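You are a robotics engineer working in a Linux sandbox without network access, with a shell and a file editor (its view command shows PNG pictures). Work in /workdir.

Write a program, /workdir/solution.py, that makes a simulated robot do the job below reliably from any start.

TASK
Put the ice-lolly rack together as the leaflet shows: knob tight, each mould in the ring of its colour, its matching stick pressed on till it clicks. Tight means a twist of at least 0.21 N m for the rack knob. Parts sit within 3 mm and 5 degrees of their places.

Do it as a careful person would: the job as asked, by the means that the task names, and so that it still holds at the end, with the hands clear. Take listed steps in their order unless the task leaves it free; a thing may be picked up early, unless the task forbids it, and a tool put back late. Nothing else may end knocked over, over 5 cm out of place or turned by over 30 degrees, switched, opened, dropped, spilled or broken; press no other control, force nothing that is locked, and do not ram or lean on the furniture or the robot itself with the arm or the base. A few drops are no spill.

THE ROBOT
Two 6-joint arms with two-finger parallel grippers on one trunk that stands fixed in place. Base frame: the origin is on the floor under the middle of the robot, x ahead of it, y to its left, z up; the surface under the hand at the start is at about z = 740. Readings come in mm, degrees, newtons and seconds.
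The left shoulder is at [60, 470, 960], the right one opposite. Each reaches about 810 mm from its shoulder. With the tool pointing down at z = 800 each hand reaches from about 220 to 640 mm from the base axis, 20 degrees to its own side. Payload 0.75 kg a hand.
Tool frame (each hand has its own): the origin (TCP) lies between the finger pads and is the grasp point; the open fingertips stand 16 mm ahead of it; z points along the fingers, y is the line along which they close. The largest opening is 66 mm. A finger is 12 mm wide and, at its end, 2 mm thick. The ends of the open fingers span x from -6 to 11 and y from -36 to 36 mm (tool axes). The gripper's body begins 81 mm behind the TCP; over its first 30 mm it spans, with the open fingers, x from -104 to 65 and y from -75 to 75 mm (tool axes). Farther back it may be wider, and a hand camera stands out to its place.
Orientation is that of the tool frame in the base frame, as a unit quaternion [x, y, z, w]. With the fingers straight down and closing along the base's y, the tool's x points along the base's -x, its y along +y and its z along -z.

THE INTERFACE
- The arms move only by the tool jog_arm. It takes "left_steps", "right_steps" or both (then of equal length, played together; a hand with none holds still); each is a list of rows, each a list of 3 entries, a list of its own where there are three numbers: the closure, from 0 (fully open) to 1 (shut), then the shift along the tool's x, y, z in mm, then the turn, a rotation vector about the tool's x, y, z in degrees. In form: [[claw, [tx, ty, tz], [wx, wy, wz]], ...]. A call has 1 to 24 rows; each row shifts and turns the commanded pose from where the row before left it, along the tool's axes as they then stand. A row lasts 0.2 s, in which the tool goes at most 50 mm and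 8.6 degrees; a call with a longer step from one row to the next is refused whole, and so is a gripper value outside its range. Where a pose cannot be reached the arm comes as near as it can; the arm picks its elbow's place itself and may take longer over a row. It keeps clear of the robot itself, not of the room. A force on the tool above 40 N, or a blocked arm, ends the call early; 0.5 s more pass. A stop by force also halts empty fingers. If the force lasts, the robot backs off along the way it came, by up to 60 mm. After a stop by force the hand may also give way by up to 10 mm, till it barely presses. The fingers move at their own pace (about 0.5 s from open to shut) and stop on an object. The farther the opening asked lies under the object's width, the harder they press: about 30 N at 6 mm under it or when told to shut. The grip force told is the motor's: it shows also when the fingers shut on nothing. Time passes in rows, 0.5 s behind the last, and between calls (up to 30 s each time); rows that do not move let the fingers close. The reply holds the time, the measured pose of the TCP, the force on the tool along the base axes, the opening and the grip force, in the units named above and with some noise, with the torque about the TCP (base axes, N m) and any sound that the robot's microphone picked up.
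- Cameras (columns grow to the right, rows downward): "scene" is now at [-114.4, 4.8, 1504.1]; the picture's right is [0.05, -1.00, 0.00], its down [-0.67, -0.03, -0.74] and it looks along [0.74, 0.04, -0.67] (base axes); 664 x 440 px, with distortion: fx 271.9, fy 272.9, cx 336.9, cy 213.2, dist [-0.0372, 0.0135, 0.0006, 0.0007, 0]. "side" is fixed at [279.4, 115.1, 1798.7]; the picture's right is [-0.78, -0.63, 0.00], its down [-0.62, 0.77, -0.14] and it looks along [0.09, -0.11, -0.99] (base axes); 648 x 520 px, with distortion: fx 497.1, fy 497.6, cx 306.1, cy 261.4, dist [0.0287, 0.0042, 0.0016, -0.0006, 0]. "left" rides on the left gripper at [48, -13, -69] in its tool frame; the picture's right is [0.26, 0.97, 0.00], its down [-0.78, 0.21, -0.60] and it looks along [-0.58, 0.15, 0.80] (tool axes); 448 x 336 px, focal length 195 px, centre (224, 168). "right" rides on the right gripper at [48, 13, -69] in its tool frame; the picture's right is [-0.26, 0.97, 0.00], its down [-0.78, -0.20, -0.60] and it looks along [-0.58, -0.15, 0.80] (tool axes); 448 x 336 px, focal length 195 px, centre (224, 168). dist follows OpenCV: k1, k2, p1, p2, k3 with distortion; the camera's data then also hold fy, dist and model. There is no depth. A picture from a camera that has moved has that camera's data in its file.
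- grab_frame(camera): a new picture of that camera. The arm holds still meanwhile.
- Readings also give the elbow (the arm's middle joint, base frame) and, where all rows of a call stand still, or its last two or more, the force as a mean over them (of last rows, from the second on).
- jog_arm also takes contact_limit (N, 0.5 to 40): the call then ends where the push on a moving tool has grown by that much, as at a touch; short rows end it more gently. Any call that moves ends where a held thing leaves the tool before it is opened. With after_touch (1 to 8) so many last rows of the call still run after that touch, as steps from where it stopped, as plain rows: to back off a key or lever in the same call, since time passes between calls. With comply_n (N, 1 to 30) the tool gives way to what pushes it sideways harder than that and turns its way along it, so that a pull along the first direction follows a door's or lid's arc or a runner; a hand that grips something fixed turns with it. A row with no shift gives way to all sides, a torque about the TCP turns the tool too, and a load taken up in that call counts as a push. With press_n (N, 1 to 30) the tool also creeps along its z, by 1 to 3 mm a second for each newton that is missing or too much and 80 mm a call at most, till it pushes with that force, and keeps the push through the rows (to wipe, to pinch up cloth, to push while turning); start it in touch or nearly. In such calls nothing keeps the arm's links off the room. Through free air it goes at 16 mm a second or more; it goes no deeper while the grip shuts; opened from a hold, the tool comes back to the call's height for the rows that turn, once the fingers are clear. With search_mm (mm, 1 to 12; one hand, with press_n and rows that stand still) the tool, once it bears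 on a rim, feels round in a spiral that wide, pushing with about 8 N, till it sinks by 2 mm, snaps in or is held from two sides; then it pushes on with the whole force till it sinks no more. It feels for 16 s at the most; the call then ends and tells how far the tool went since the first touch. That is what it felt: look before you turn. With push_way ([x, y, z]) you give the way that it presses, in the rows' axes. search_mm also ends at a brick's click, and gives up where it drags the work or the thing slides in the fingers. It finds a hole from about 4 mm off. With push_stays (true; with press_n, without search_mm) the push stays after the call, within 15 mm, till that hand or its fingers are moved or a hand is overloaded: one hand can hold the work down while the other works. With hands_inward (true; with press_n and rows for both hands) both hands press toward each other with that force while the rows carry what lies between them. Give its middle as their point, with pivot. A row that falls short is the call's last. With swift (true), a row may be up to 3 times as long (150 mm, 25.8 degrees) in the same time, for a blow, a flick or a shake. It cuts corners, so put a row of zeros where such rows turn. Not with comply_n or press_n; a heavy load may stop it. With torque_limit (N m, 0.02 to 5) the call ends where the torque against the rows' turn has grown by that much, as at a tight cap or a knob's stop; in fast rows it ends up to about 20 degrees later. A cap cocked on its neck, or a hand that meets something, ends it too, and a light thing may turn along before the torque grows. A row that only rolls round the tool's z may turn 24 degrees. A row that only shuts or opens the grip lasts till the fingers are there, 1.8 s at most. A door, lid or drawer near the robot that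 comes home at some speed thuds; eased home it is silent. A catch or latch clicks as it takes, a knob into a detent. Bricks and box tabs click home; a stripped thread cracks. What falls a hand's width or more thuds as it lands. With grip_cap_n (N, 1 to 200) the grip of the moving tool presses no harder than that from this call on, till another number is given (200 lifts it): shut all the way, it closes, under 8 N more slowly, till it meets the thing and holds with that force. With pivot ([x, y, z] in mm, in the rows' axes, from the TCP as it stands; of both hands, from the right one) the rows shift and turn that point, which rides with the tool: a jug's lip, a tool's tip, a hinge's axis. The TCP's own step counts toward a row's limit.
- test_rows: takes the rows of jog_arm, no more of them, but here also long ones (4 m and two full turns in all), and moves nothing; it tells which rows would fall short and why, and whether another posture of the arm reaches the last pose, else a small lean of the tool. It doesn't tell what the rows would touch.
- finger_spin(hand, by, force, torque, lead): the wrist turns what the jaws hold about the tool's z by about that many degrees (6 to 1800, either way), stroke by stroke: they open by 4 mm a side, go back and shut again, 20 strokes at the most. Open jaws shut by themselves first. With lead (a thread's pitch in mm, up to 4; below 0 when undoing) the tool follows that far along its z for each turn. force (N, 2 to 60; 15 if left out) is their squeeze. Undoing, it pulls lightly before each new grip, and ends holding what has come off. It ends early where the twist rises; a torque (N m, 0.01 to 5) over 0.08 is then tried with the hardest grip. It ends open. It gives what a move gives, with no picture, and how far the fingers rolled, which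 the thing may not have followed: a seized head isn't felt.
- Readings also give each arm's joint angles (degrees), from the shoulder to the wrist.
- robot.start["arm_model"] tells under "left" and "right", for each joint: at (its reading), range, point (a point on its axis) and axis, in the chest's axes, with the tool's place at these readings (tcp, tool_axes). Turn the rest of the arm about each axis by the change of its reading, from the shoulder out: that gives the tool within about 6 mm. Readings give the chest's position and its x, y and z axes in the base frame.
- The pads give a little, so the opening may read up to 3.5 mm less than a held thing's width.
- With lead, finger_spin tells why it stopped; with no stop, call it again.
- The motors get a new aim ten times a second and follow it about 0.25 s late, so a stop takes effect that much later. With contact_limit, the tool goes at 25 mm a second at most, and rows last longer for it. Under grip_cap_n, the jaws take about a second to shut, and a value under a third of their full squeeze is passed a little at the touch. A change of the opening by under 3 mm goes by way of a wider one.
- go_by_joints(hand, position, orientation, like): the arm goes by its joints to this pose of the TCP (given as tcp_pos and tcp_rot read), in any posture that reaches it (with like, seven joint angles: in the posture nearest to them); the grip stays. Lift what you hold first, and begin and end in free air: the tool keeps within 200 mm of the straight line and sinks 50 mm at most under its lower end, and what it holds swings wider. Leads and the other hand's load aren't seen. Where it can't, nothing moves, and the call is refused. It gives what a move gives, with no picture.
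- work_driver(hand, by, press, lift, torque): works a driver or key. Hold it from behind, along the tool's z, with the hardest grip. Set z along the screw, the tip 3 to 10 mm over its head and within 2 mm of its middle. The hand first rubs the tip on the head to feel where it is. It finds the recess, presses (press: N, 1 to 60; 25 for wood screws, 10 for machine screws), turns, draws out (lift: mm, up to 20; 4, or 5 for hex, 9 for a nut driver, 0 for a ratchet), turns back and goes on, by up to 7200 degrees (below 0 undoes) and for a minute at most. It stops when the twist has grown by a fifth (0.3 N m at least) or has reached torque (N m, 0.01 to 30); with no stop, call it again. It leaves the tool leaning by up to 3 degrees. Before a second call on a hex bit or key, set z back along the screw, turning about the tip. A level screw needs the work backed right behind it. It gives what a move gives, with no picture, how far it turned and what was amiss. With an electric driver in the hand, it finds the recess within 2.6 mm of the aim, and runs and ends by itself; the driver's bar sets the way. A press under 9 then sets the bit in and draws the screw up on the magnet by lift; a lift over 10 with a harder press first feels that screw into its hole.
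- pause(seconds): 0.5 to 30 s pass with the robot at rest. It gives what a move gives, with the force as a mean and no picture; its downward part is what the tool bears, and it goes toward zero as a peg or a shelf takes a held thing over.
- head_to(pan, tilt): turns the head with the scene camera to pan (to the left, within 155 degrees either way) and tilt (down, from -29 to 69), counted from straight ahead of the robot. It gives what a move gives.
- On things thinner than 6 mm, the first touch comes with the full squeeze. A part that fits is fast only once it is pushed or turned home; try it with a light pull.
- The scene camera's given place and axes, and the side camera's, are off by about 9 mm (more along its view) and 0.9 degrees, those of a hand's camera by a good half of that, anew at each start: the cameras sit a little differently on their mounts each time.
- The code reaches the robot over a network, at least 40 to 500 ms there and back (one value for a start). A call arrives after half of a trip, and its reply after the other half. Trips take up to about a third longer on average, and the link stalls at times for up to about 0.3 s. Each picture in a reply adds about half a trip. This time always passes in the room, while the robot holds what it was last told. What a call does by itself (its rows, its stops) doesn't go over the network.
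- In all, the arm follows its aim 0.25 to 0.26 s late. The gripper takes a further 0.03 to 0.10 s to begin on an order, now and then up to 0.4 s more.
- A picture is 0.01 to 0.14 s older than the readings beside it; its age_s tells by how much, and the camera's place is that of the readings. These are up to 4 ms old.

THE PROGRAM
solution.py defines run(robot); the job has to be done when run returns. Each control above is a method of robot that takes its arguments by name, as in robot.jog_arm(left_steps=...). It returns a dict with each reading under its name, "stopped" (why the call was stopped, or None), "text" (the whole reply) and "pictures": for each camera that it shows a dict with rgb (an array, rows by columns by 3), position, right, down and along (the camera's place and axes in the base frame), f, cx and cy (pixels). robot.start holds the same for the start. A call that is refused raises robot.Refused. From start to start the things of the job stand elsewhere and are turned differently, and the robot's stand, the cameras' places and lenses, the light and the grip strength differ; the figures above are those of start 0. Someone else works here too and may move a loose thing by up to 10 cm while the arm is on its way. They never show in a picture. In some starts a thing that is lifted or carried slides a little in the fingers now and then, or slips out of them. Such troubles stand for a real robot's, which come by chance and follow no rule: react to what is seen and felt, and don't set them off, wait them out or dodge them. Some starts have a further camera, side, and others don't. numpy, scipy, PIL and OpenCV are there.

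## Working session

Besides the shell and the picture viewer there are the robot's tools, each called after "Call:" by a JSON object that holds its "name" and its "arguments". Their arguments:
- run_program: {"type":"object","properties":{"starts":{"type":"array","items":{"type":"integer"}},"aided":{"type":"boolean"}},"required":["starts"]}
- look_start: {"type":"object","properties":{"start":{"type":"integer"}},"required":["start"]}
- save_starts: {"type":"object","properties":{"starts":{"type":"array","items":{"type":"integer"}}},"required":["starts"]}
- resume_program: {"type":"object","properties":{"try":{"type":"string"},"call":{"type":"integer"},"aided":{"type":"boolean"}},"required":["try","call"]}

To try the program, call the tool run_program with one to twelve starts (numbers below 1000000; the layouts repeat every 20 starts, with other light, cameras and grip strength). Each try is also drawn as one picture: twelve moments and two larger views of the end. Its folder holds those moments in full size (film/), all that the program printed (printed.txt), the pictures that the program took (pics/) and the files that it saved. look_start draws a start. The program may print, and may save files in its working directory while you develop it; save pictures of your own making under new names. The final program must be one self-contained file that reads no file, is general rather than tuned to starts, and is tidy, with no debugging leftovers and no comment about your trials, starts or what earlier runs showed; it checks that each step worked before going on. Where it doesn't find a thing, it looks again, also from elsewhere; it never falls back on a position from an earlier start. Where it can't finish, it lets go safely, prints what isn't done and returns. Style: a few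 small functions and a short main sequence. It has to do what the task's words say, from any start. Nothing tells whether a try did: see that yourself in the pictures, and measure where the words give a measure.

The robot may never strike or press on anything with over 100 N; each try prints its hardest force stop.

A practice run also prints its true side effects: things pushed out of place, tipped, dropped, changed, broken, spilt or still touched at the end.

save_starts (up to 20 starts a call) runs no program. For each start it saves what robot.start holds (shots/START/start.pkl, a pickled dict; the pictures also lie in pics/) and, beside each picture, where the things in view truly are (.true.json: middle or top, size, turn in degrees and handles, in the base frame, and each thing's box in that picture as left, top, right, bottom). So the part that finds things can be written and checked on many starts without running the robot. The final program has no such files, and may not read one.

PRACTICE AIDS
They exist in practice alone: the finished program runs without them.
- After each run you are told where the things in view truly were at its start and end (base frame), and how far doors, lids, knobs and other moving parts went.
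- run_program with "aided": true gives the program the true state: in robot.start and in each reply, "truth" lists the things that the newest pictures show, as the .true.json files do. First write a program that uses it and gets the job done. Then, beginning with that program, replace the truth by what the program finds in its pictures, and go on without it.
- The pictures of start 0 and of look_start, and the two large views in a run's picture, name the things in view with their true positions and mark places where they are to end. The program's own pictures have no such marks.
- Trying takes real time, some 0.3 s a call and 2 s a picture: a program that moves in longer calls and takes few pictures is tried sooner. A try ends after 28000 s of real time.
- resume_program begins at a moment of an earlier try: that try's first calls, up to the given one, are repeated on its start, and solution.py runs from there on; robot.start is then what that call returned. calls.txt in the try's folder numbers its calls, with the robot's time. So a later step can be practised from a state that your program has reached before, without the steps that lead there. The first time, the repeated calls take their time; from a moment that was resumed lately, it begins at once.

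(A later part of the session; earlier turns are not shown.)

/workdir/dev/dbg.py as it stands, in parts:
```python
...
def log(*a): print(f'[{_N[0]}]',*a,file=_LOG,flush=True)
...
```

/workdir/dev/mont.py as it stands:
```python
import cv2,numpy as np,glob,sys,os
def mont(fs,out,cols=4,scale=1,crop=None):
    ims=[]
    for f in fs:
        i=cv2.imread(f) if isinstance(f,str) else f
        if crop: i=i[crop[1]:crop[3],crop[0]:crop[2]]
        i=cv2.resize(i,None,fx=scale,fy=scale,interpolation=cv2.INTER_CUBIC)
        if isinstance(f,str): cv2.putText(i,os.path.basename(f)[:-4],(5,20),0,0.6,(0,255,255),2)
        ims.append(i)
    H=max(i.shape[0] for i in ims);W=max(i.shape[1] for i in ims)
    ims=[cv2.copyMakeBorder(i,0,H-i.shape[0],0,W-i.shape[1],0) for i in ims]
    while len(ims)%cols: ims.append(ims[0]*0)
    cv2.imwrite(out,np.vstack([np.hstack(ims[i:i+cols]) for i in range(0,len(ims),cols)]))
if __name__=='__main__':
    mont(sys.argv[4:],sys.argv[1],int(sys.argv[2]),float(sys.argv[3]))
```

Call:
{"name": "run_program", "arguments": {"starts": [9,11,13,14,15,16,17,18,19,20,26,28], "aided": true}}

```text
start 9: the program ran to its end; ended at 1624 s after 854 calls; force stops 0; side effects: none; picture: runs/020_start9/film.png
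truly, at the start (base frame, mm): lolly stand middle [463.0, -27.0, 774.0], turned -90.0 degrees; lolly rack plate middle [627.0, 230.0, 770.0], turned -90.0 degrees; red lolly mould middle [497.0, 230.0, 789.0], turned 180.0 degrees; orange lolly mould middle [427.0, 300.0, 789.0], turned 180.0 degrees; yellow lolly mould middle [497.0, 160.0, 789.0], turned 180.0 degrees; green lolly mould middle [427.0, 160.0, 789.0], turned 180.0 degrees; blue lolly mould middle [497.0, 300.0, 789.0], turned 180.0 degrees; purple lolly mould middle [427.0, 230.0, 789.0], turned 180.0 degrees; rack knob middle [627.0, 85.0, 767.0], turned 180.0 degrees; red lolly stick middle [437.0, -334.0, 807.0], turned 176.0 degrees; orange lolly stick middle [507.0, -339.0, 807.0], turned 176.0 degrees; yellow lolly stick middle [517.0, -199.0, 807.0], turned 176.0 degrees; green lolly stick middle [447.0, -195.0, 807.0], turned 176.0 degrees; blue lolly stick middle [442.0, -264.0, 807.0], turned 176.0 degrees; purple lolly stick middle [512.0, -269.0, 807.0], turned 176.0 degrees; stick block middle [477.0, -267.0, 774.0], turned -94.0 degrees
truly, at the end (base frame, mm): lolly stand middle [317.0, -22.0, 774.0], turned -92.0 degrees; lolly rack plate middle [318.0, -23.0, 792.0], turned -92.0 degrees; red lolly mould middle [277.0, 44.0, 793.0], turned -178.0 degrees; orange lolly mould middle [275.0, -21.0, 793.0], turned -179.0 degrees; yellow lolly mould middle [274.0, -88.0, 793.0], turned 175.0 degrees; green lolly mould middle [361.0, 41.0, 793.0], turned -179.0 degrees; blue lolly mould middle [359.0, -24.0, 793.0], turned -173.0 degrees; purple lolly mould middle [357.0, -90.0, 793.0], turned -168.0 degrees; rack knob middle [317.0, -22.0, 814.0], turned 163.0 degrees; red lolly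 stick middle [277.0, 44.0, 827.0], turned 177.0 degrees; orange lolly stick middle [509.0, -337.0, 807.0], turned 176.0 degrees; yellow lolly stick middle [274.0, -87.0, 833.0], turned 172.0 degrees; green lolly stick middle [361.0, 41.0, 827.0], turned 176.0 degrees; blue lolly stick middle [359.0, -24.0, 827.0], turned 177.0 degrees; purple lolly stick middle [357.0, -90.0, 827.0], turned 176.0 degrees; stick block middle [477.0, -267.0, 774.0], turned -94.0 degrees
straighten: the plate is not where it was
fit_stick: the yellow stick does not click
fit_stick: the plate was not found
fit_stick: the plate was not found
fit_stick: the plate was not found
fit_stick: the plate is not where it was
fit_stick: the plate was not found
fit_stick: the plate is not where it was
fit_stick: the plate was not found
fit_stick: the plate is not where it was
fit_stick: the plate was not found
Not done: orange stick, yellow stick

start 11: the program ran to its end; ended at 1031 s after 733 calls; force stops 0; side effects: none; picture: runs/020_start11/film.png
truly, at the start (base frame, mm): lolly stand middle [478.0, -31.0, 774.0], turned -88.0 degrees; lolly rack plate middle [624.0, 223.0, 770.0], turned -91.0 degrees; red lolly mould middle [497.0, 230.0, 789.0], turned 180.0 degrees; orange lolly mould middle [427.0, 300.0, 789.0], turned 180.0 degrees; yellow lolly mould middle [497.0, 160.0, 789.0], turned 180.0 degrees; green lolly mould middle [427.0, 160.0, 789.0], turned 180.0 degrees; blue lolly mould middle [497.0, 300.0, 789.0], turned 180.0 degrees; purple lolly mould middle [427.0, 230.0, 789.0], turned 180.0 degrees; rack knob middle [620.0, 78.0, 767.0], turned 179.0 degrees; red lolly stick middle [441.0, -354.0, 807.0], turned 172.0 degrees; orange lolly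 stick middle [510.0, -364.0, 807.0], turned 172.0 degrees; yellow lolly stick middle [530.0, -225.0, 807.0], turned 172.0 degrees; green lolly stick middle [461.0, -215.0, 807.0], turned 172.0 degrees; blue lolly stick middle [451.0, -285.0, 807.0], turned 172.0 degrees; purple lolly stick middle [520.0, -295.0, 807.0], turned 172.0 degrees; stick block middle [486.0, -290.0, 774.0], turned -98.0 degrees
truly, at the end (base frame, mm): lolly stand middle [312.0, -27.0, 774.0], turned -88.0 degrees; lolly rack plate middle [311.0, -27.0, 792.0], turned -88.0 degrees; red lolly mould middle [267.0, 37.0, 793.0], turned -175.0 degrees; orange lolly mould middle [269.0, -29.0, 793.0], turned -176.0 degrees; yellow lolly mould middle [271.0, -95.0, 793.0], turned -173.0 degrees; green lolly mould middle [350.0, 40.0, 793.0], turned -179.0 degrees; blue lolly mould middle [353.0, -26.0, 793.0], turned -180.0 degrees; purple lolly mould middle [355.0, -92.0, 793.0], turned -169.0 degrees; rack knob middle [312.0, -27.0, 814.0], turned 156.0 degrees; red lolly stick middle [267.0, 37.0, 827.0], turned 174.0 degrees; orange lolly stick middle [269.0, -29.0, 827.0], turned 173.0 degrees; yellow lolly stick middle [270.0, -95.0, 827.0], turned 175.0 degrees; green lolly stick middle [350.0, 40.0, 827.0], turned 172.0 degrees; blue lolly stick middle [352.0, -26.0, 826.0], turned 172.0 degrees; purple lolly stick middle [355.0, -92.0, 827.0], turned 176.0 degrees; stick block middle [486.0, -290.0, 774.0], turned -98.0 degrees
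The rack is complete.

start 13: the program ran to its end; ended at 939 s after 680 calls; force stops 0; side effects: none; picture: runs/020_start13/film.png
truly, at the start (base frame, mm): lolly stand middle [453.0, -10.0, 774.0], turned -84.0 degrees; lolly rack plate middle [627.0, 230.0, 770.0], turned -90.0 degrees; red lolly mould middle [495.0, 238.0, 789.0], turned -177.0 degrees; orange lolly mould middle [422.0, 304.0, 789.0], turned -177.0 degrees; yellow lolly mould middle [499.0, 168.0, 789.0], turned -177.0 degrees; green lolly mould middle [429.0, 165.0, 789.0], turned -177.0 degrees; blue lolly mould middle [492.0, 308.0, 789.0], turned -177.0 degrees; purple lolly mould middle [426.0, 234.0, 789.0], turned -177.0 degrees; rack knob middle [627.0, 85.0, 767.0], turned 180.0 degrees; red lolly stick middle [476.0, -353.0, 807.0], turned -166.0 degrees; orange lolly stick middle [544.0, -336.0, 807.0], turned -166.0 degrees; yellow lolly stick middle [510.0, -200.0, 807.0], turned -166.0 degrees; green lolly stick middle [442.0, -217.0, 807.0], turned -166.0 degrees; blue lolly stick middle [459.0, -285.0, 807.0], turned -166.0 degrees; purple lolly stick middle [527.0, -268.0, 807.0], turned -166.0 degrees; mould board middle [461.0, 236.0, 750.0], turned -87.0 degrees
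truly, at the end (base frame, mm): lolly stand middle [321.0, -21.0, 774.0], turned -90.0 degrees; lolly rack plate middle [321.0, -21.0, 792.0], turned -89.0 degrees; red lolly mould middle [277.0, 44.0, 793.0], turned -173.0 degrees; orange lolly mould middle [279.0, -21.0, 793.0], turned -172.0 degrees; yellow lolly mould middle [279.0, -88.0, 793.0], turned -172.0 degrees; green lolly mould middle [362.0, 45.0, 793.0], turned -176.0 degrees; blue lolly mould middle [362.0, -22.0, 793.0], turned -168.0 degrees; purple lolly mould middle [363.0, -87.0, 793.0], turned -166.0 degrees; rack knob middle [321.0, -21.0, 814.0], turned 142.0 degrees; red lolly stick middle [277.0, 44.0, 827.0], turned -166.0 degrees; orange lolly stick middle [280.0, -21.0, 826.0], turned -166.0 degrees; yellow lolly stick middle [279.0, -88.0, 827.0], turned -165.0 degrees; green lolly stick middle [362.0, 45.0, 827.0], turned -166.0 degrees; blue lolly stick middle [362.0, -22.0, 827.0], turned -165.0 degrees; purple lolly stick middle [363.0, -87.0, 826.0], turned -166.0 degrees; stick block middle [493.0, -277.0, 774.0], turned -76.0 degrees
The rack is complete.

start 14: the program ran to its end; ended at 894 s after 684 calls; force stops 0; side effects: none; picture: runs/020_start14/film.png
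truly, at the start (base frame, mm): lolly stand middle [462.0, 3.0, 774.0], turned -89.0 degrees; lolly rack plate middle [627.0, 230.0, 770.0], turned -90.0 degrees; red lolly mould middle [497.0, 230.0, 789.0], turned 180.0 degrees; orange lolly mould middle [427.0, 300.0, 789.0], turned 180.0 degrees; yellow lolly mould middle [497.0, 160.0, 789.0], turned 180.0 degrees; green lolly mould middle [427.0, 160.0, 789.0], turned 180.0 degrees; blue lolly mould middle [497.0, 300.0, 789.0], turned 180.0 degrees; purple lolly mould middle [427.0, 230.0, 789.0], turned 180.0 degrees; rack knob middle [627.0, 85.0, 767.0], turned 180.0 degrees; red lolly stick middle [446.0, -350.0, 807.0], turned 178.0 degrees; orange lolly stick middle [516.0, -352.0, 807.0], turned 178.0 degrees; yellow lolly stick middle [522.0, -212.0, 807.0], turned 178.0 degrees; green lolly stick middle [452.0, -210.0, 807.0], turned 178.0 degrees; blue lolly stick middle [449.0, -280.0, 807.0], turned 178.0 degrees; purple lolly stick middle [519.0, -282.0, 807.0], turned 178.0 degrees; stick block middle [484.0, -281.0, 774.0], turned -92.0 degrees
truly, at the end (base frame, mm): lolly stand middle [298.0, -25.0, 774.0], turned -89.0 degrees; lolly rack plate middle [298.0, -25.0, 792.0], turned -89.0 degrees; red lolly mould middle [255.0, 41.0, 793.0], turned -180.0 degrees; orange lolly mould middle [256.0, -26.0, 793.0], turned -180.0 degrees; yellow lolly mould middle [257.0, -91.0, 793.0], turned 179.0 degrees; green lolly mould middle [339.0, 42.0, 793.0], turned -177.0 degrees; blue lolly mould middle [340.0, -25.0, 793.0], turned -178.0 degrees; purple lolly mould middle [341.0, -90.0, 793.0], turned 180.0 degrees; rack knob middle [298.0, -25.0, 814.0], turned 156.0 degrees; red lolly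 stick middle [255.0, 41.0, 826.0], turned 177.0 degrees; orange lolly stick middle [256.0, -26.0, 826.0], turned 178.0 degrees; yellow lolly stick middle [257.0, -91.0, 827.0], turned 178.0 degrees; green lolly stick middle [340.0, 42.0, 827.0], turned 175.0 degrees; blue lolly stick middle [339.0, -25.0, 827.0], turned 177.0 degrees; purple lolly stick middle [342.0, -90.0, 827.0], turned 177.0 degrees; stick block middle [483.0, -281.0, 774.0], turned -92.0 degrees
draw_stand_near: the stand is not where it was
The rack is complete.

start 15: the program ran to its end; ended at 1047 s after 642 calls; force stops 0; side effects: none; picture: runs/020_start15/film.png
truly, at the start (base frame, mm): lolly stand middle [460.0, -1.0, 774.0], turned -91.0 degrees; lolly rack plate middle [627.0, 230.0, 770.0], turned -90.0 degrees; red lolly mould middle [492.0, 240.0, 789.0], turned -174.0 degrees; orange lolly mould middle [415.0, 303.0, 789.0], turned -174.0 degrees; yellow lolly mould middle [500.0, 171.0, 789.0], turned -174.0 degrees; green lolly mould middle [430.0, 163.0, 789.0], turned -174.0 degrees; blue lolly mould middle [484.0, 310.0, 789.0], turned -174.0 degrees; purple lolly mould middle [422.0, 233.0, 789.0], turned -174.0 degrees; rack knob middle [627.0, 85.0, 767.0], turned 180.0 degrees; red lolly stick middle [445.0, -377.0, 807.0], turned 177.0 degrees; orange lolly stick middle [515.0, -380.0, 807.0], turned 177.0 degrees; yellow lolly stick middle [522.0, -240.0, 807.0], turned 177.0 degrees; green lolly stick middle [452.0, -237.0, 807.0], turned 177.0 degrees; blue lolly stick middle [449.0, -307.0, 807.0], turned 177.0 degrees; purple lolly stick middle [519.0, -310.0, 807.0], turned 177.0 degrees; stick block middle [484.0, -309.0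, 774.0], turned -93.0 degrees
truly, at the end (base frame, mm): lolly stand middle [301.0, -23.0, 774.0], turned -92.0 degrees; lolly rack plate middle [301.0, -23.0, 792.0], turned -91.0 degrees; red lolly mould middle [261.0, 44.0, 793.0], turned -173.0 degrees; orange lolly mould middle [259.0, -23.0, 793.0], turned -174.0 degrees; yellow lolly mould middle [257.0, -89.0, 793.0], turned -171.0 degrees; green lolly mould middle [345.0, 41.0, 793.0], turned -174.0 degrees; blue lolly mould middle [343.0, -25.0, 793.0], turned -173.0 degrees; purple lolly mould middle [342.0, -91.0, 793.0], turned -174.0 degrees; rack knob middle [301.0, -23.0, 814.0], turned 157.0 degrees; red lolly stick middle [261.0, 44.0, 827.0], turned 177.0 degrees; orange lolly stick middle [258.0, -23.0, 827.0], turned 178.0 degrees; yellow lolly stick middle [257.0, -89.0, 827.0], turned 178.0 degrees; green lolly stick middle [345.0, 41.0, 827.0], turned 178.0 degrees; blue lolly stick middle [343.0, -25.0, 827.0], turned 178.0 degrees; purple lolly stick middle [342.0, -91.0, 827.0], turned 177.0 degrees; stick block middle [484.0, -309.0, 774.0], turned -93.0 degrees
The rack is complete.

start 16: the program ran to its end; ended at 1193 s after 780 calls; force stops 0; side effects: none; picture: runs/020_start16/film.png
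truly, at the start (base frame, mm): lolly stand middle [472.0, -30.0, 774.0], turned -88.0 degrees; lolly rack plate middle [627.0, 230.0, 770.0], turned -90.0 degrees; red lolly mould middle [500.0, 237.0, 789.0], turned -178.0 degrees; orange lolly mould middle [428.0, 304.0, 789.0], turned -178.0 degrees; yellow lolly mould middle [503.0, 167.0, 789.0], turned -178.0 degrees; green lolly mould middle [433.0, 164.0, 789.0], turned -178.0 degrees; blue lolly mould middle [498.0, 307.0, 789.0], turned -178.0 degrees; purple lolly mould middle [431.0, 234.0, 789.0], turned -178.0 degrees; rack knob middle [627.0, 85.0, 767.0], turned 180.0 degrees; red lolly stick middle [432.0, -335.0, 807.0], turned 179.0 degrees; orange lolly stick middle [502.0, -336.0, 807.0], turned 179.0 degrees; yellow lolly stick middle [504.0, -196.0, 807.0], turned 179.0 degrees; green lolly stick middle [434.0, -195.0, 807.0], turned 179.0 degrees; blue lolly stick middle [433.0, -265.0, 807.0], turned 179.0 degrees; purple lolly stick middle [503.0, -266.0, 807.0], turned 179.0 degrees; stick block middle [468.0, -266.0, 774.0], turned -91.0 degrees
truly, at the end (base frame, mm): lolly stand middle [317.0, -24.0, 774.0], turned -92.0 degrees; lolly rack plate middle [316.0, -24.0, 792.0], turned -92.0 degrees; red lolly mould middle [277.0, 42.0, 793.0], turned -176.0 degrees; orange lolly mould middle [274.0, -23.0, 793.0], turned -177.0 degrees; yellow lolly mould middle [272.0, -89.0, 793.0], turned -175.0 degrees; green lolly mould middle [359.0, 40.0, 793.0], turned -170.0 degrees; blue lolly mould middle [359.0, -25.0, 793.0], turned -177.0 degrees; purple lolly mould middle [356.0, -92.0, 793.0], turned -171.0 degrees; rack knob middle [317.0, -24.0, 814.0], turned 152.0 degrees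; red lolly stick middle [276.0, 43.0, 827.0], turned 178.0 degrees; orange lolly stick middle [274.0, -23.0, 826.0], turned 179.0 degrees; yellow lolly stick middle [272.0, -89.0, 827.0], turned 180.0 degrees; green lolly stick middle [359.0, 40.0, 828.0], turned 176.0 degrees; blue lolly stick middle [359.0, -25.0, 827.0], turned 179.0 degrees; purple lolly stick middle [355.0, -92.0, 827.0], turned -179.0 degrees; stick block middle [468.0, -266.0, 774.0], turned -91.0 degrees
fit_stick: the green stick does not click
fit_stick: the green stick does not click
The rack is complete.

start 17: the program ran to its end; ended at 1163 s after 766 calls; force stops 0; side effects: none; picture: runs/020_start17/film.png
truly, at the start (base frame, mm): lolly stand middle [492.0, -18.0, 774.0], turned -88.0 degrees; lolly rack plate middle [627.0, 230.0, 770.0], turned -90.0 degrees; red lolly mould middle [497.0, 230.0, 789.0], turned 180.0 degrees; orange lolly mould middle [427.0, 300.0, 789.0], turned 180.0 degrees; yellow lolly mould middle [497.0, 160.0, 789.0], turned 180.0 degrees; green lolly mould middle [427.0, 160.0, 789.0], turned 180.0 degrees; blue lolly mould middle [497.0, 300.0, 789.0], turned 180.0 degrees; purple lolly mould middle [427.0, 230.0, 789.0], turned 180.0 degrees; rack knob middle [627.0, 85.0, 767.0], turned 180.0 degrees; red lolly stick middle [466.0, -331.0, 807.0], turned -174.0 degrees; orange lolly stick middle [536.0, -324.0, 807.0], turned -174.0 degrees; yellow lolly stick middle [521.0, -185.0, 807.0], turned -174.0 degrees; green lolly stick middle [452.0, -192.0, 807.0], turned -174.0 degrees; blue lolly stick middle [459.0, -262.0, 807.0], turned -174.0 degrees; purple lolly stick middle [529.0, -254.0, 807.0], turned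 -174.0 degrees; mould board middle [462.0, 230.0, 750.0], turned -90.0 degrees
truly, at the end (base frame, mm): lolly stand middle [312.0, -29.0, 774.0], turned -92.0 degrees; lolly rack plate middle [313.0, -29.0, 792.0], turned -91.0 degrees; red lolly mould middle [273.0, 37.0, 793.0], turned -178.0 degrees; orange lolly mould middle [270.0, -29.0, 793.0], turned -179.0 degrees; yellow lolly mould middle [269.0, -94.0, 793.0], turned -166.0 degrees; green lolly mould middle [356.0, 35.0, 793.0], turned -178.0 degrees; blue lolly mould middle [354.0, -31.0, 793.0], turned -178.0 degrees; purple lolly mould middle [352.0, -96.0, 793.0], turned -179.0 degrees; rack knob middle [312.0, -29.0, 814.0], turned 159.0 degrees; red lolly stick middle [273.0, 37.0, 827.0], turned -174.0 degrees; orange lolly stick middle [270.0, -29.0, 827.0], turned -174.0 degrees; yellow lolly stick middle [268.0, -94.0, 827.0], turned -168.0 degrees; green lolly stick middle [356.0, 35.0, 827.0], turned -174.0 degrees; blue lolly stick middle [354.0, -31.0, 827.0], turned -173.0 degrees; purple lolly stick middle [352.0, -96.0, 827.0], turned -174.0 degrees; stick block middle [494.0, -258.0, 774.0], turned -84.0 degrees
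The rack is complete.

start 18: the program ran to its end; ended at 1056 s after 763 calls; force stops 0; side effects: none; picture: runs/020_start18/film.png
truly, at the start (base frame, mm): lolly stand middle [471.0, -6.0, 774.0], turned -93.0 degrees; lolly rack plate middle [627.0, 230.0, 770.0], turned -90.0 degrees; red lolly mould middle [497.0, 230.0, 789.0], turned -180.0 degrees; orange lolly mould middle [427.0, 300.0, 789.0], turned -180.0 degrees; yellow lolly mould middle [497.0, 160.0, 789.0], turned -180.0 degrees; green lolly mould middle [427.0, 160.0, 789.0], turned -180.0 degrees; blue lolly mould middle [497.0, 300.0, 789.0], turned -180.0 degrees; purple lolly mould middle [427.0, 230.0, 789.0], turned -180.0 degrees; rack knob middle [627.0, 85.0, 767.0], turned 180.0 degrees; red lolly stick middle [431.0, -346.0, 807.0], turned 174.0 degrees; orange lolly stick middle [500.0, -353.0, 807.0], turned 174.0 degrees; yellow lolly stick middle [515.0, -214.0, 807.0], turned 174.0 degrees; green lolly stick middle [445.0, -207.0, 807.0], turned 174.0 degrees; blue lolly stick middle [438.0, -276.0, 807.0], turned 174.0 degrees; purple lolly stick middle [508.0, -284.0, 807.0], turned 174.0 degrees; stick block middle [473.0, -280.0, 774.0], turned -96.0 degrees
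truly, at the end (base frame, mm): lolly stand middle [312.0, -25.0, 774.0], turned -95.0 degrees; lolly rack plate middle [313.0, -25.0, 792.0], turned -95.0 degrees; red lolly mould middle [275.0, 43.0, 793.0], turned -175.0 degrees; orange lolly mould middle [271.0, -22.0, 793.0], turned -180.0 degrees; yellow lolly mould middle [265.0, -88.0, 793.0], turned -180.0 degrees; green lolly mould middle [360.0, 36.0, 793.0], turned -174.0 degrees; blue lolly mould middle [354.0, -30.0, 793.0], turned -177.0 degrees; purple lolly mould middle [349.0, -95.0, 793.0], turned -179.0 degrees; rack knob middle [312.0, -25.0, 814.0], turned 163.0 degrees; red lolly stick middle [275.0, 43.0, 827.0], turned 175.0 degrees; orange lolly stick middle [271.0, -22.0, 827.0], turned 174.0 degrees; yellow lolly stick middle [265.0, -88.0, 827.0], turned 175.0 degrees; green lolly stick middle [360.0, 36.0, 827.0], turned 175.0 degrees; blue lolly stick middle [354.0, -30.0, 827.0], turned 174.0 degrees; purple lolly stick middle [349.0, -95.0, 827.0], turned 174.0 degrees; stick block middle [473.0, -280.0, 774.0], turned -96.0 degrees
start_knob: the knob is not where it was
fit_stick: the yellow stick does not click
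fit_stick: the yellow stick does not click
The rack is complete.

start 19: the program ran to its end; ended at 934 s after 620 calls; force stops 0; side effects: none; picture: runs/020_start19/film.png
truly, at the start (base frame, mm): lolly stand middle [458.0, -17.0, 774.0], turned -92.0 degrees; lolly rack plate middle [627.0, 230.0, 770.0], turned -90.0 degrees; red lolly mould middle [497.0, 230.0, 789.0], turned 180.0 degrees; orange lolly mould middle [427.0, 300.0, 789.0], turned 180.0 degrees; yellow lolly mould middle [497.0, 160.0, 789.0], turned 180.0 degrees; green lolly mould middle [427.0, 160.0, 789.0], turned 180.0 degrees; blue lolly mould middle [497.0, 300.0, 789.0], turned 180.0 degrees; purple lolly mould middle [427.0, 230.0, 789.0], turned 180.0 degrees; rack knob middle [627.0, 85.0, 767.0], turned 180.0 degrees; red lolly stick middle [471.0, -357.0, 807.0], turned -168.0 degrees; orange lolly stick middle [540.0, -342.0, 807.0], turned -168.0 degrees; yellow lolly stick middle [511.0, -205.0, 807.0], turned -168.0 degrees; green lolly stick middle [443.0, -220.0, 807.0], turned -168.0 degrees; blue lolly stick middle [457.0, -288.0, 807.0], turned -168.0 degrees; purple lolly stick middle [526.0, -274.0, 807.0], turned -168.0 degrees; mould board middle [462.0, 230.0, 750.0], turned -90.0 degrees
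truly, at the end (base frame, mm): lolly stand middle [316.0, -18.0, 774.0], turned -93.0 degrees; lolly rack plate middle [316.0, -19.0, 792.0], turned -93.0 degrees; red lolly mould middle [277.0, 49.0, 793.0], turned -179.0 degrees; orange lolly mould middle [273.0, -16.0, 793.0], turned -175.0 degrees; yellow lolly mould middle [270.0, -83.0, 793.0], turned -179.0 degrees; green lolly mould middle [361.0, 45.0, 793.0], turned -179.0 degrees; blue lolly mould middle [358.0, -21.0, 793.0], turned -179.0 degrees; purple lolly mould middle [355.0, -87.0, 793.0], turned 180.0 degrees; rack knob middle [316.0, -18.0, 814.0], turned 156.0 degrees; red lolly stick middle [277.0, 49.0, 827.0], turned -168.0 degrees; orange lolly stick middle [273.0, -16.0, 827.0], turned -168.0 degrees; yellow lolly stick middle [270.0, -83.0, 827.0], turned -168.0 degrees; green lolly stick middle [361.0, 45.0, 826.0], turned -168.0 degrees; blue lolly stick middle [358.0, -21.0, 827.0], turned -168.0 degrees; purple lolly stick middle [355.0, -87.0, 827.0], turned -168.0 degrees; stick block middle [491.0, -281.0, 774.0], turned -78.0 degrees
The rack is complete.

start 20: the program ran to its end; ended at 927 s after 637 calls; force stops 0; side effects: none; picture: runs/020_start20/film.png
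truly, at the start (base frame, mm): lolly stand middle [490.0, -4.0, 774.0], turned -91.0 degrees; lolly rack plate middle [627.0, 230.0, 770.0], turned -90.0 degrees; red lolly mould middle [497.0, 230.0, 789.0], turned 180.0 degrees; orange lolly mould middle [427.0, 300.0, 789.0], turned 180.0 degrees; yellow lolly mould middle [497.0, 160.0, 789.0], turned 180.0 degrees; green lolly mould middle [427.0, 160.0, 789.0], turned 180.0 degrees; blue lolly mould middle [497.0, 300.0, 789.0], turned 180.0 degrees; purple lolly mould middle [427.0, 230.0, 789.0], turned 180.0 degrees; rack knob middle [627.0, 85.0, 767.0], turned 180.0 degrees; red lolly stick middle [446.0, -303.0, 807.0], turned 177.0 degrees; orange lolly stick middle [516.0, -307.0, 807.0], turned 177.0 degrees; yellow lolly stick middle [522.0, -167.0, 807.0], turned 177.0 degrees; green lolly stick middle [452.0, -163.0, 807.0], turned 177.0 degrees; blue lolly stick middle [449.0, -233.0, 807.0], turned 177.0 degrees; purple lolly stick middle [519.0, -237.0, 807.0], turned 177.0 degrees; stick block middle [484.0, -235.0, 774.0], turned -93.0 degrees
truly, at the end (base frame, mm): lolly stand middle [298.0, -18.0, 774.0], turned -93.0 degrees; lolly rack plate middle [298.0, -18.0, 792.0], turned -93.0 degrees; red lolly mould middle [259.0, 50.0, 793.0], turned 179.0 degrees; orange lolly mould middle [256.0, -16.0, 793.0], turned -180.0 degrees; yellow lolly mould middle [252.0, -82.0, 793.0], turned -175.0 degrees; green lolly mould middle [342.0, 45.0, 793.0], turned 179.0 degrees; blue lolly mould middle [340.0, -20.0, 793.0], turned -174.0 degrees; purple lolly mould middle [336.0, -86.0, 793.0], turned -180.0 degrees; rack knob middle [298.0, -18.0, 814.0], turned 158.0 degrees; red lolly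 stick middle [259.0, 50.0, 827.0], turned 177.0 degrees; orange lolly stick middle [256.0, -16.0, 827.0], turned 176.0 degrees; yellow lolly stick middle [252.0, -83.0, 826.0], turned 177.0 degrees; green lolly stick middle [341.0, 45.0, 826.0], turned 178.0 degrees; blue lolly stick middle [340.0, -20.0, 827.0], turned 178.0 degrees; purple lolly stick middle [336.0, -86.0, 827.0], turned 177.0 degrees; stick block middle [484.0, -235.0, 774.0], turned -93.0 degrees
The rack is complete.

start 26: the program ran to its end; ended at 1095 s after 820 calls; force stops 0; side effects: none; picture: runs/020_start26/film.png
truly, at the start (base frame, mm): lolly stand middle [527.0, 21.0, 774.0], turned -88.0 degrees; lolly rack plate middle [671.0, 265.0, 770.0], turned -92.0 degrees; red lolly mould middle [537.0, 289.0, 789.0], turned -175.0 degrees; orange lolly mould middle [461.0, 354.0, 789.0], turned -175.0 degrees; yellow lolly mould middle [542.0, 220.0, 789.0], turned -175.0 degrees; green lolly mould middle [472.0, 214.0, 789.0], turned -175.0 degrees; blue lolly mould middle [531.0, 359.0, 789.0], turned -175.0 degrees; purple lolly mould middle [467.0, 284.0, 789.0], turned -175.0 degrees; rack knob middle [667.0, 120.0, 767.0], turned 178.0 degrees; red lolly stick middle [498.0, -284.0, 807.0], turned 171.0 degrees; orange lolly stick middle [567.0, -294.0, 807.0], turned 171.0 degrees; yellow lolly stick middle [588.0, -156.0, 807.0], turned 171.0 degrees; green lolly stick middle [519.0, -145.0, 807.0], turned 171.0 degrees; blue lolly stick middle [508.0, -214.0, 807.0], turned 171.0 degrees; purple lolly stick middle [578.0, -225.0, 807.0], turned 171.0 degrees; mould board middle [502.0, 287.0, 750.0], turned -85.0 degrees
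truly, at the end (base frame, mm): lolly stand middle [291.0, -33.0, 774.0], turned -94.0 degrees; lolly rack plate middle [291.0, -33.0, 792.0], turned -94.0 degrees; red lolly mould middle [254.0, 35.0, 793.0], turned -175.0 degrees; orange lolly mould middle [248.0, -31.0, 793.0], turned -172.0 degrees; yellow lolly mould middle [243.0, -97.0, 793.0], turned -172.0 degrees; green lolly mould middle [337.0, 30.0, 793.0], turned -175.0 degrees; blue lolly mould middle [333.0, -37.0, 793.0], turned -167.0 degrees; purple lolly mould middle [328.0, -103.0, 793.0], turned -172.0 degrees; rack knob middle [291.0, -33.0, 814.0], turned 154.0 degrees; red lolly stick middle [254.0, 35.0, 827.0], turned 171.0 degrees; orange lolly stick middle [248.0, -31.0, 827.0], turned 177.0 degrees; yellow lolly stick middle [243.0, -97.0, 827.0], turned 177.0 degrees; green lolly stick middle [337.0, 30.0, 827.0], turned 171.0 degrees; blue lolly stick middle [333.0, -37.0, 827.0], turned 175.0 degrees; purple lolly stick middle [328.0, -103.0, 827.0], turned 175.0 degrees; mould board middle [502.0, 287.0, 750.0], turned -86.0 degrees
fit_stick: the blue stick does not click
fit_stick: the yellow stick does not click
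fit_stick: the yellow stick does not click
The rack is complete.

start 28: the program ran to its end; ended at 982 s after 655 calls; force stops 0; side effects: none; picture: runs/020_start28/film.png
truly, at the start (base frame, mm): lolly stand middle [489.0, -4.0, 774.0], turned -89.0 degrees; lolly rack plate middle [627.0, 230.0, 770.0], turned -90.0 degrees; red lolly mould middle [486.0, 232.0, 789.0], turned 179.0 degrees; orange lolly mould middle [417.0, 303.0, 789.0], turned 179.0 degrees; yellow lolly mould middle [485.0, 162.0, 789.0], turned 179.0 degrees; green lolly mould middle [415.0, 163.0, 789.0], turned 179.0 degrees; blue lolly mould middle [487.0, 302.0, 789.0], turned 179.0 degrees; purple lolly mould middle [416.0, 233.0, 789.0], turned 179.0 degrees; rack knob middle [627.0, 85.0, 767.0], turned 180.0 degrees; red lolly stick middle [449.0, -316.0, 807.0], turned -178.0 degrees; orange lolly stick middle [519.0, -314.0, 807.0], turned -178.0 degrees; yellow lolly stick middle [515.0, -174.0, 807.0], turned -178.0 degrees; green lolly stick middle [445.0, -176.0, 807.0], turned -178.0 degrees; blue lolly stick middle [447.0, -246.0, 807.0], turned -178.0 degrees; purple lolly stick middle [517.0, -244.0, 807.0], turned -178.0 degrees; mould board middle [451.0, 233.0, 750.0], turned -91.0 degrees
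truly, at the end (base frame, mm): lolly stand middle [299.0, -23.0, 774.0], turned -91.0 degrees; lolly rack plate middle [299.0, -24.0, 792.0], turned -91.0 degrees; red lolly mould middle [258.0, 42.0, 793.0], turned 180.0 degrees; orange lolly mould middle [257.0, -24.0, 793.0], turned 176.0 degrees; yellow lolly mould middle [256.0, -89.0, 793.0], turned 180.0 degrees; green lolly mould middle [342.0, 40.0, 793.0], turned 180.0 degrees; blue lolly mould middle [341.0, -26.0, 793.0], turned 180.0 degrees; purple lolly mould middle [340.0, -91.0, 793.0], turned -180.0 degrees; rack knob middle [299.0, -23.0, 814.0], turned 152.0 degrees; red lolly stick middle [259.0, 43.0, 827.0], turned -179.0 degrees; orange lolly stick middle [258.0, -24.0, 827.0], turned 177.0 degrees; yellow lolly stick middle [256.0, -89.0, 827.0], turned -180.0 degrees; green lolly stick middle [342.0, 40.0, 828.0], turned -179.0 degrees; blue lolly stick middle [341.0, -26.0, 827.0], turned -179.0 degrees; purple lolly stick middle [340.0, -91.0, 827.0], turned -180.0 degrees; stick block middle [482.0, -245.0, 774.0], turned -88.0 degrees
The rack is complete.
```

```bash
cd /workdir/dev; cat > st.py <<'E'
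import sys,re,glob
for d in sorted(glob.glob('../runs/%s_*'%sys.argv[1]),key=lambda d:int(d.split('start')[1])):
    o=[]
    for s in open(d+'/log.txt').read().split('=== STEP ')[1:]:
        h=s.split('\n')[0].split();n=h[0]
        c=''.join('%s,'%m for m in re.findall(r'SINK .*? h ([-\d]+)\.\d CAUGHT',s))
        p=''.join(('R%s'%m[2].split('.')[0] if m[0]=='ROCK' else 'p' if m[1]=='False' else '') for m in re.findall(r'(PRESS|ROCK) \w+ stick (\w+) h ([-\d.]+)',s))
        u='u'*s.count('UPRIGHT False');t='!'*('TROUBLE' in s)
        if c or p or u or t: o.append(n.replace('fit_','')[:6]+('-'+h[-2 if n=='straighten' else -1][:3] if len(h)>1 else '')+':'+c+p+u+t)
    print(d[8:],' '.join(o))
E
python3 st.py 020
```

```text
020_start9 start_:12,22, mould-ora:13, stick-blu:pR2 straig-gre:! stick-yel:pR3pR3pR3pR3! stick-yel:! stick-yel:! stick-yel:! stick-ora:! stick-ora:! stick-red:!
020_start11 start_:12, mould-pur:12,12, mould-yel:13,12,13,13, mould-ora:12,12, mould-red:12,13,12,12,12,12, stick-pur:pR4pR1 stick-yel:pR4pR3 stick-ora:pR3 stick-red:pR1
020_start13 mould-yel:12, mould-red:11, stick-pur:pR4pR3pR2 stick-blu:pR4pR3 stick-red:pR2
020_start14 draw_s:! mould-pur:47, mould-yel:13, mould-red:31,12,13,13,13,13, stick-pur:pR0 stick-blu:pR6pR0 stick-gre:pR0
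020_start15 plate:12, mould-gre:12, mould-ora:12, stick-yel:pR3 stick-ora:pR3pR1
020_start16 start_:11, mould-pur:11, mould-yel:13, mould-red:31,13, stick-pur:pR1 stick-gre:pR5pR4pR3pR2! stick-gre:pR5pR5pR3pR2! stick-gre:pR5pR1 stick-yel:pR4pR3
020_start17 mould-blu:12,12,12,12,12,12, mould-ora:13,13,12,12,12,13,12,12,13, mould-red:13,13,13,13,12,12,13,13,13,12,13,12,12,13,12,13,13, stick-yel:pR5pR-1
020_start18 start_:! mould-blu:12,11,11,11,10, mould-yel:11, mould-red:11, stick-gre:pR3 stick-yel:pR3pR4pR3pR3! stick-yel:pR4pR3pR2pR1! stick-yel:pR1
020_start19 mould-gre:13,13,13, mould-ora:30,
020_start20 plate:16,16,16, mould-blu:13, stick-yel:pR5
020_start26 mould-blu:12,12,12, mould-gre:12, mould-ora:12, stick-pur:pR2 stick-blu:pR3pR2pR2pR2! stick-blu:pR-2 stick-yel:pR3pR2pR1pR1! stick-yel:pR4pR3pR3pR3! stick-yel:pR4 stick-ora:pR3pR1
020_start28 start_:13,13,13, mould-pur:13, stick-ora:pR5pR2pR-2
```

```bash
cd /workdir/dev; grep -n -E "STEP|TROUBLE|fit .*plate" ../runs/020_start9/log.txt | awk '/STEP meet_rack/,0' | sed -E 's/ d\[[^]]*\]//g; s/\]\[[^]]*\]/]/g; s/^[0-9]+://' | cut -c1-150 | head -90
```

```text
[443] === STEP meet_rack
[447] fit plate 0.57 at[311.6 -16.1 794.9];
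[449] fit plate 0.56 at[311.1 -18.  794.9];
[451] fit plate 0.52 at[310.5 -18.5 794.9];
[451] === STEP fit_stick purple
[466] fit purple stick* 0.75 at[ -5.6   0.  -13.1]; plate 0.33 at[313.4 -20.9 794.9];
[468] fit purple stick* 0.77 at[ -5.6   0.  -13.1]; plate 0.38 at[313.5 -20.9 794.9];
[470] fit purple stick* 0.68 at[ -5.5   0.  -13.1]; plate 0.37 at[314.7 -21.6 794.8]; purple mould 0.58 at[353.7 -88.  833.9];
[472] fit purple stick* 0.77 at[ -5.4   0.1 -13.2]; plate 0.41 at[314.8 -21.5 794.8]; purple mould 0.43 at[353.7 -88.  833.9];
[483] === STEP straighten right purple stick
[484] fit plate 0.35 at[314.8 -21.5 794.8];
[484] === STEP fit_stick blue
[499] fit blue stick* 0.74 at[ -4.7  -0.  -12.3]; plate 0.34 at[315.1 -21.7 794.8];
[501] fit blue stick* 0.75 at[ -4.6   0.  -12.4]; plate 0.29 at[315.1 -21.7 794.8];
[503] fit blue stick* 0.71 at[ -4.5   0.1 -12.4]; plate 0.32 at[315.3 -21.9 794.8]; blue mould 0.57 at[356.8 -22.8 833.8];
[505] fit blue stick* 0.67 at[ -4.4   0.1 -12.5]; plate 0.39 at[315.3 -21.9 794.8]; blue mould 0.45 at[356.7 -22.8 833.8];
[521] === STEP straighten right blue stick
[522] fit plate 0.31 at[315.3 -21.9 794.8];
[522] === STEP fit_stick green
[537] fit green stick* 0.77 at[ -5.9   0.1 -12.1]; plate 0.35 at[315.3 -22.  794.8];
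[539] fit green stick* 0.81 at[ -5.9   0.1 -12.2]; plate 0.25 at[315.3 -22.  794.8];
[541] fit green stick* 0.74 at[ -5.8   0.1 -12.2]; plate 0.25 at[315.5 -22.1 794.8]; green mould 0.53 at[359.3  42.8 833.9];
[543] fit green stick* 0.71 at[ -5.7   0.1 -12.2]; plate 0.32 at[315.5 -22.1 794.8]; green mould 0.42 at[359.3  42.8 833.9];
[553] === STEP straighten right green stick
[554] fit plate 0.20 at[315.5 -22.1 794.8];
[554] TROUBLE Trouble('the plate is not where it was')
[561] fit plate 0.46 at[315.9 -22.5 794.8];
[563] fit plate 0.52 at[315.5 -22.4 794.8];
[563] === STEP straighten right green stick
[564] fit plate 0.49 at[315.7 -22.2 794.8];
[564] === STEP fit_stick yellow
[578] fit yellow stick* 0.68 at[ -3.4   0.1 -12.4]; plate 0.35 at[316.1 -22.2 794.8];
[580] fit yellow stick* 0.67 at[ -3.4   0.1 -12.3]; plate 0.42 at[316.1 -22.2 794.8];
[582] fit yellow stick* 0.61 at[ -3.3   0.2 -12.4]; plate 0.39 at[316.4 -22.5 794.8]; yellow mould 0.55 at[271.2 -86.1 833.8];
[584] fit yellow stick* 0.61 at[ -3.4   0.2 -12.6]; plate 0.40 at[316.4 -22.5 794.8]; yellow mould 0.44 at[271.2 -86.1 833.8];
[621] TROUBLE Trouble('the yellow stick does not click')
[626] === STEP fit_stick yellow
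[628] fit plate 0.46 at[316.3 -22.2 794.8];
[630] fit plate 0.46 at[316.1 -21.9 794.8];
[636] fit plate 0.20 at[400.2 -29.2 794.8];
[636] TROUBLE Trouble('the plate was not found')
[640] === STEP fit_stick yellow
[642] fit plate 0.18 at[403.9 -25.6 794.8];
[644] fit plate 0.44 at[316.5 -22.1 794.8];
[650] fit plate 0.19 at[404.3 -25.8 794.8];
[650] TROUBLE Trouble('the plate was not found')
[654] === STEP fit_stick yellow
[656] fit plate 0.27 at[396.5 -26.6 794.8];
[658] fit plate 0.42 at[316.3 -22.1 794.8];
[664] fit plate 0.22 at[398.4 -29.3 794.8];
[664] TROUBLE Trouble('the plate was not found')
[668] === STEP fit_stick orange
[682] fit orange stick* 0.69 at[ -3.7   0.1 -12.2]; plate 0.09 at[317.  -33.5 794.8];
[682] TROUBLE Trouble('the plate is not where it was')
[703] fit plate 0.41 at[316.6 -23.6 794.8];
[705] fit plate 0.47 at[316.5 -22.9 794.8];
[711] fit plate 0.20 at[399.7 -26.8 794.8];
[715] === STEP fit_stick orange
[729] fit orange stick* 0.66 at[ -5.    0.  -12.4]; plate 0.14 at[318.2 -27.9 794.8];
[729] TROUBLE Trouble('the plate is not where it was')
[755] fit plate 0.43 at[317.3 -23.6 794.8];
[757] fit plate 0.46 at[316.4 -23.2 794.8];
[763] fit plate 0.22 at[398.8 -26.8 794.8];
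[767] === STEP fit_stick red
[781] fit red stick* 0.88 at[ -4.1   0.  -12. ]; plate 0.22 at[317.5 -25.5 794.8];
[783] fit red stick* 0.73 at[ -4.   0. -12.]; plate 0.21 at[318.1 -25.9 794.8];
[783] TROUBLE Trouble('the plate is not where it was')
[808] fit plate 0.44 at[317.6 -25.3 794.8];
[810] fit plate 0.48 at[316.6 -25.7 794.8];
[816] fit plate 0.23 at[399.2 -29.  794.8];
[820] === STEP fit_stick red
[834] fit red stick* 0.80 at[ -5.2   0.  -12. ]; plate 0.36 at[315.9 -28.5 794.8];
[836] fit red stick* 0.75 at[ -5.2   0.  -12. ]; plate 0.37 at[316.7 -26.4 794.8];
[838] fit red stick* 0.67 at[ -5.1   0.1 -12. ]; plate 0.41 at[317.  -27.1 794.8]; red mould 0.53 at[277.9  41.8 833.8];
[840] fit red stick* 0.58 at[ -5.1   0.  -12.2]; plate 0.44 at[317.  -27.1 794.8]; red mould 0.48 at[277.9  41.8 833.8];
[850] === STEP straighten right red stick
[851] fit plate 0.46 at[317.1 -27.  794.8];
[851] === STEP clear_hands
```

```bash
cd /workdir/runs/020_start9; python3 ../../dev/mont.py /tmp/m.png 2 1 o447_0.jpg o554_0.jpg o628_0.jpg o682_0.jpg
```

```text
(no output)
```

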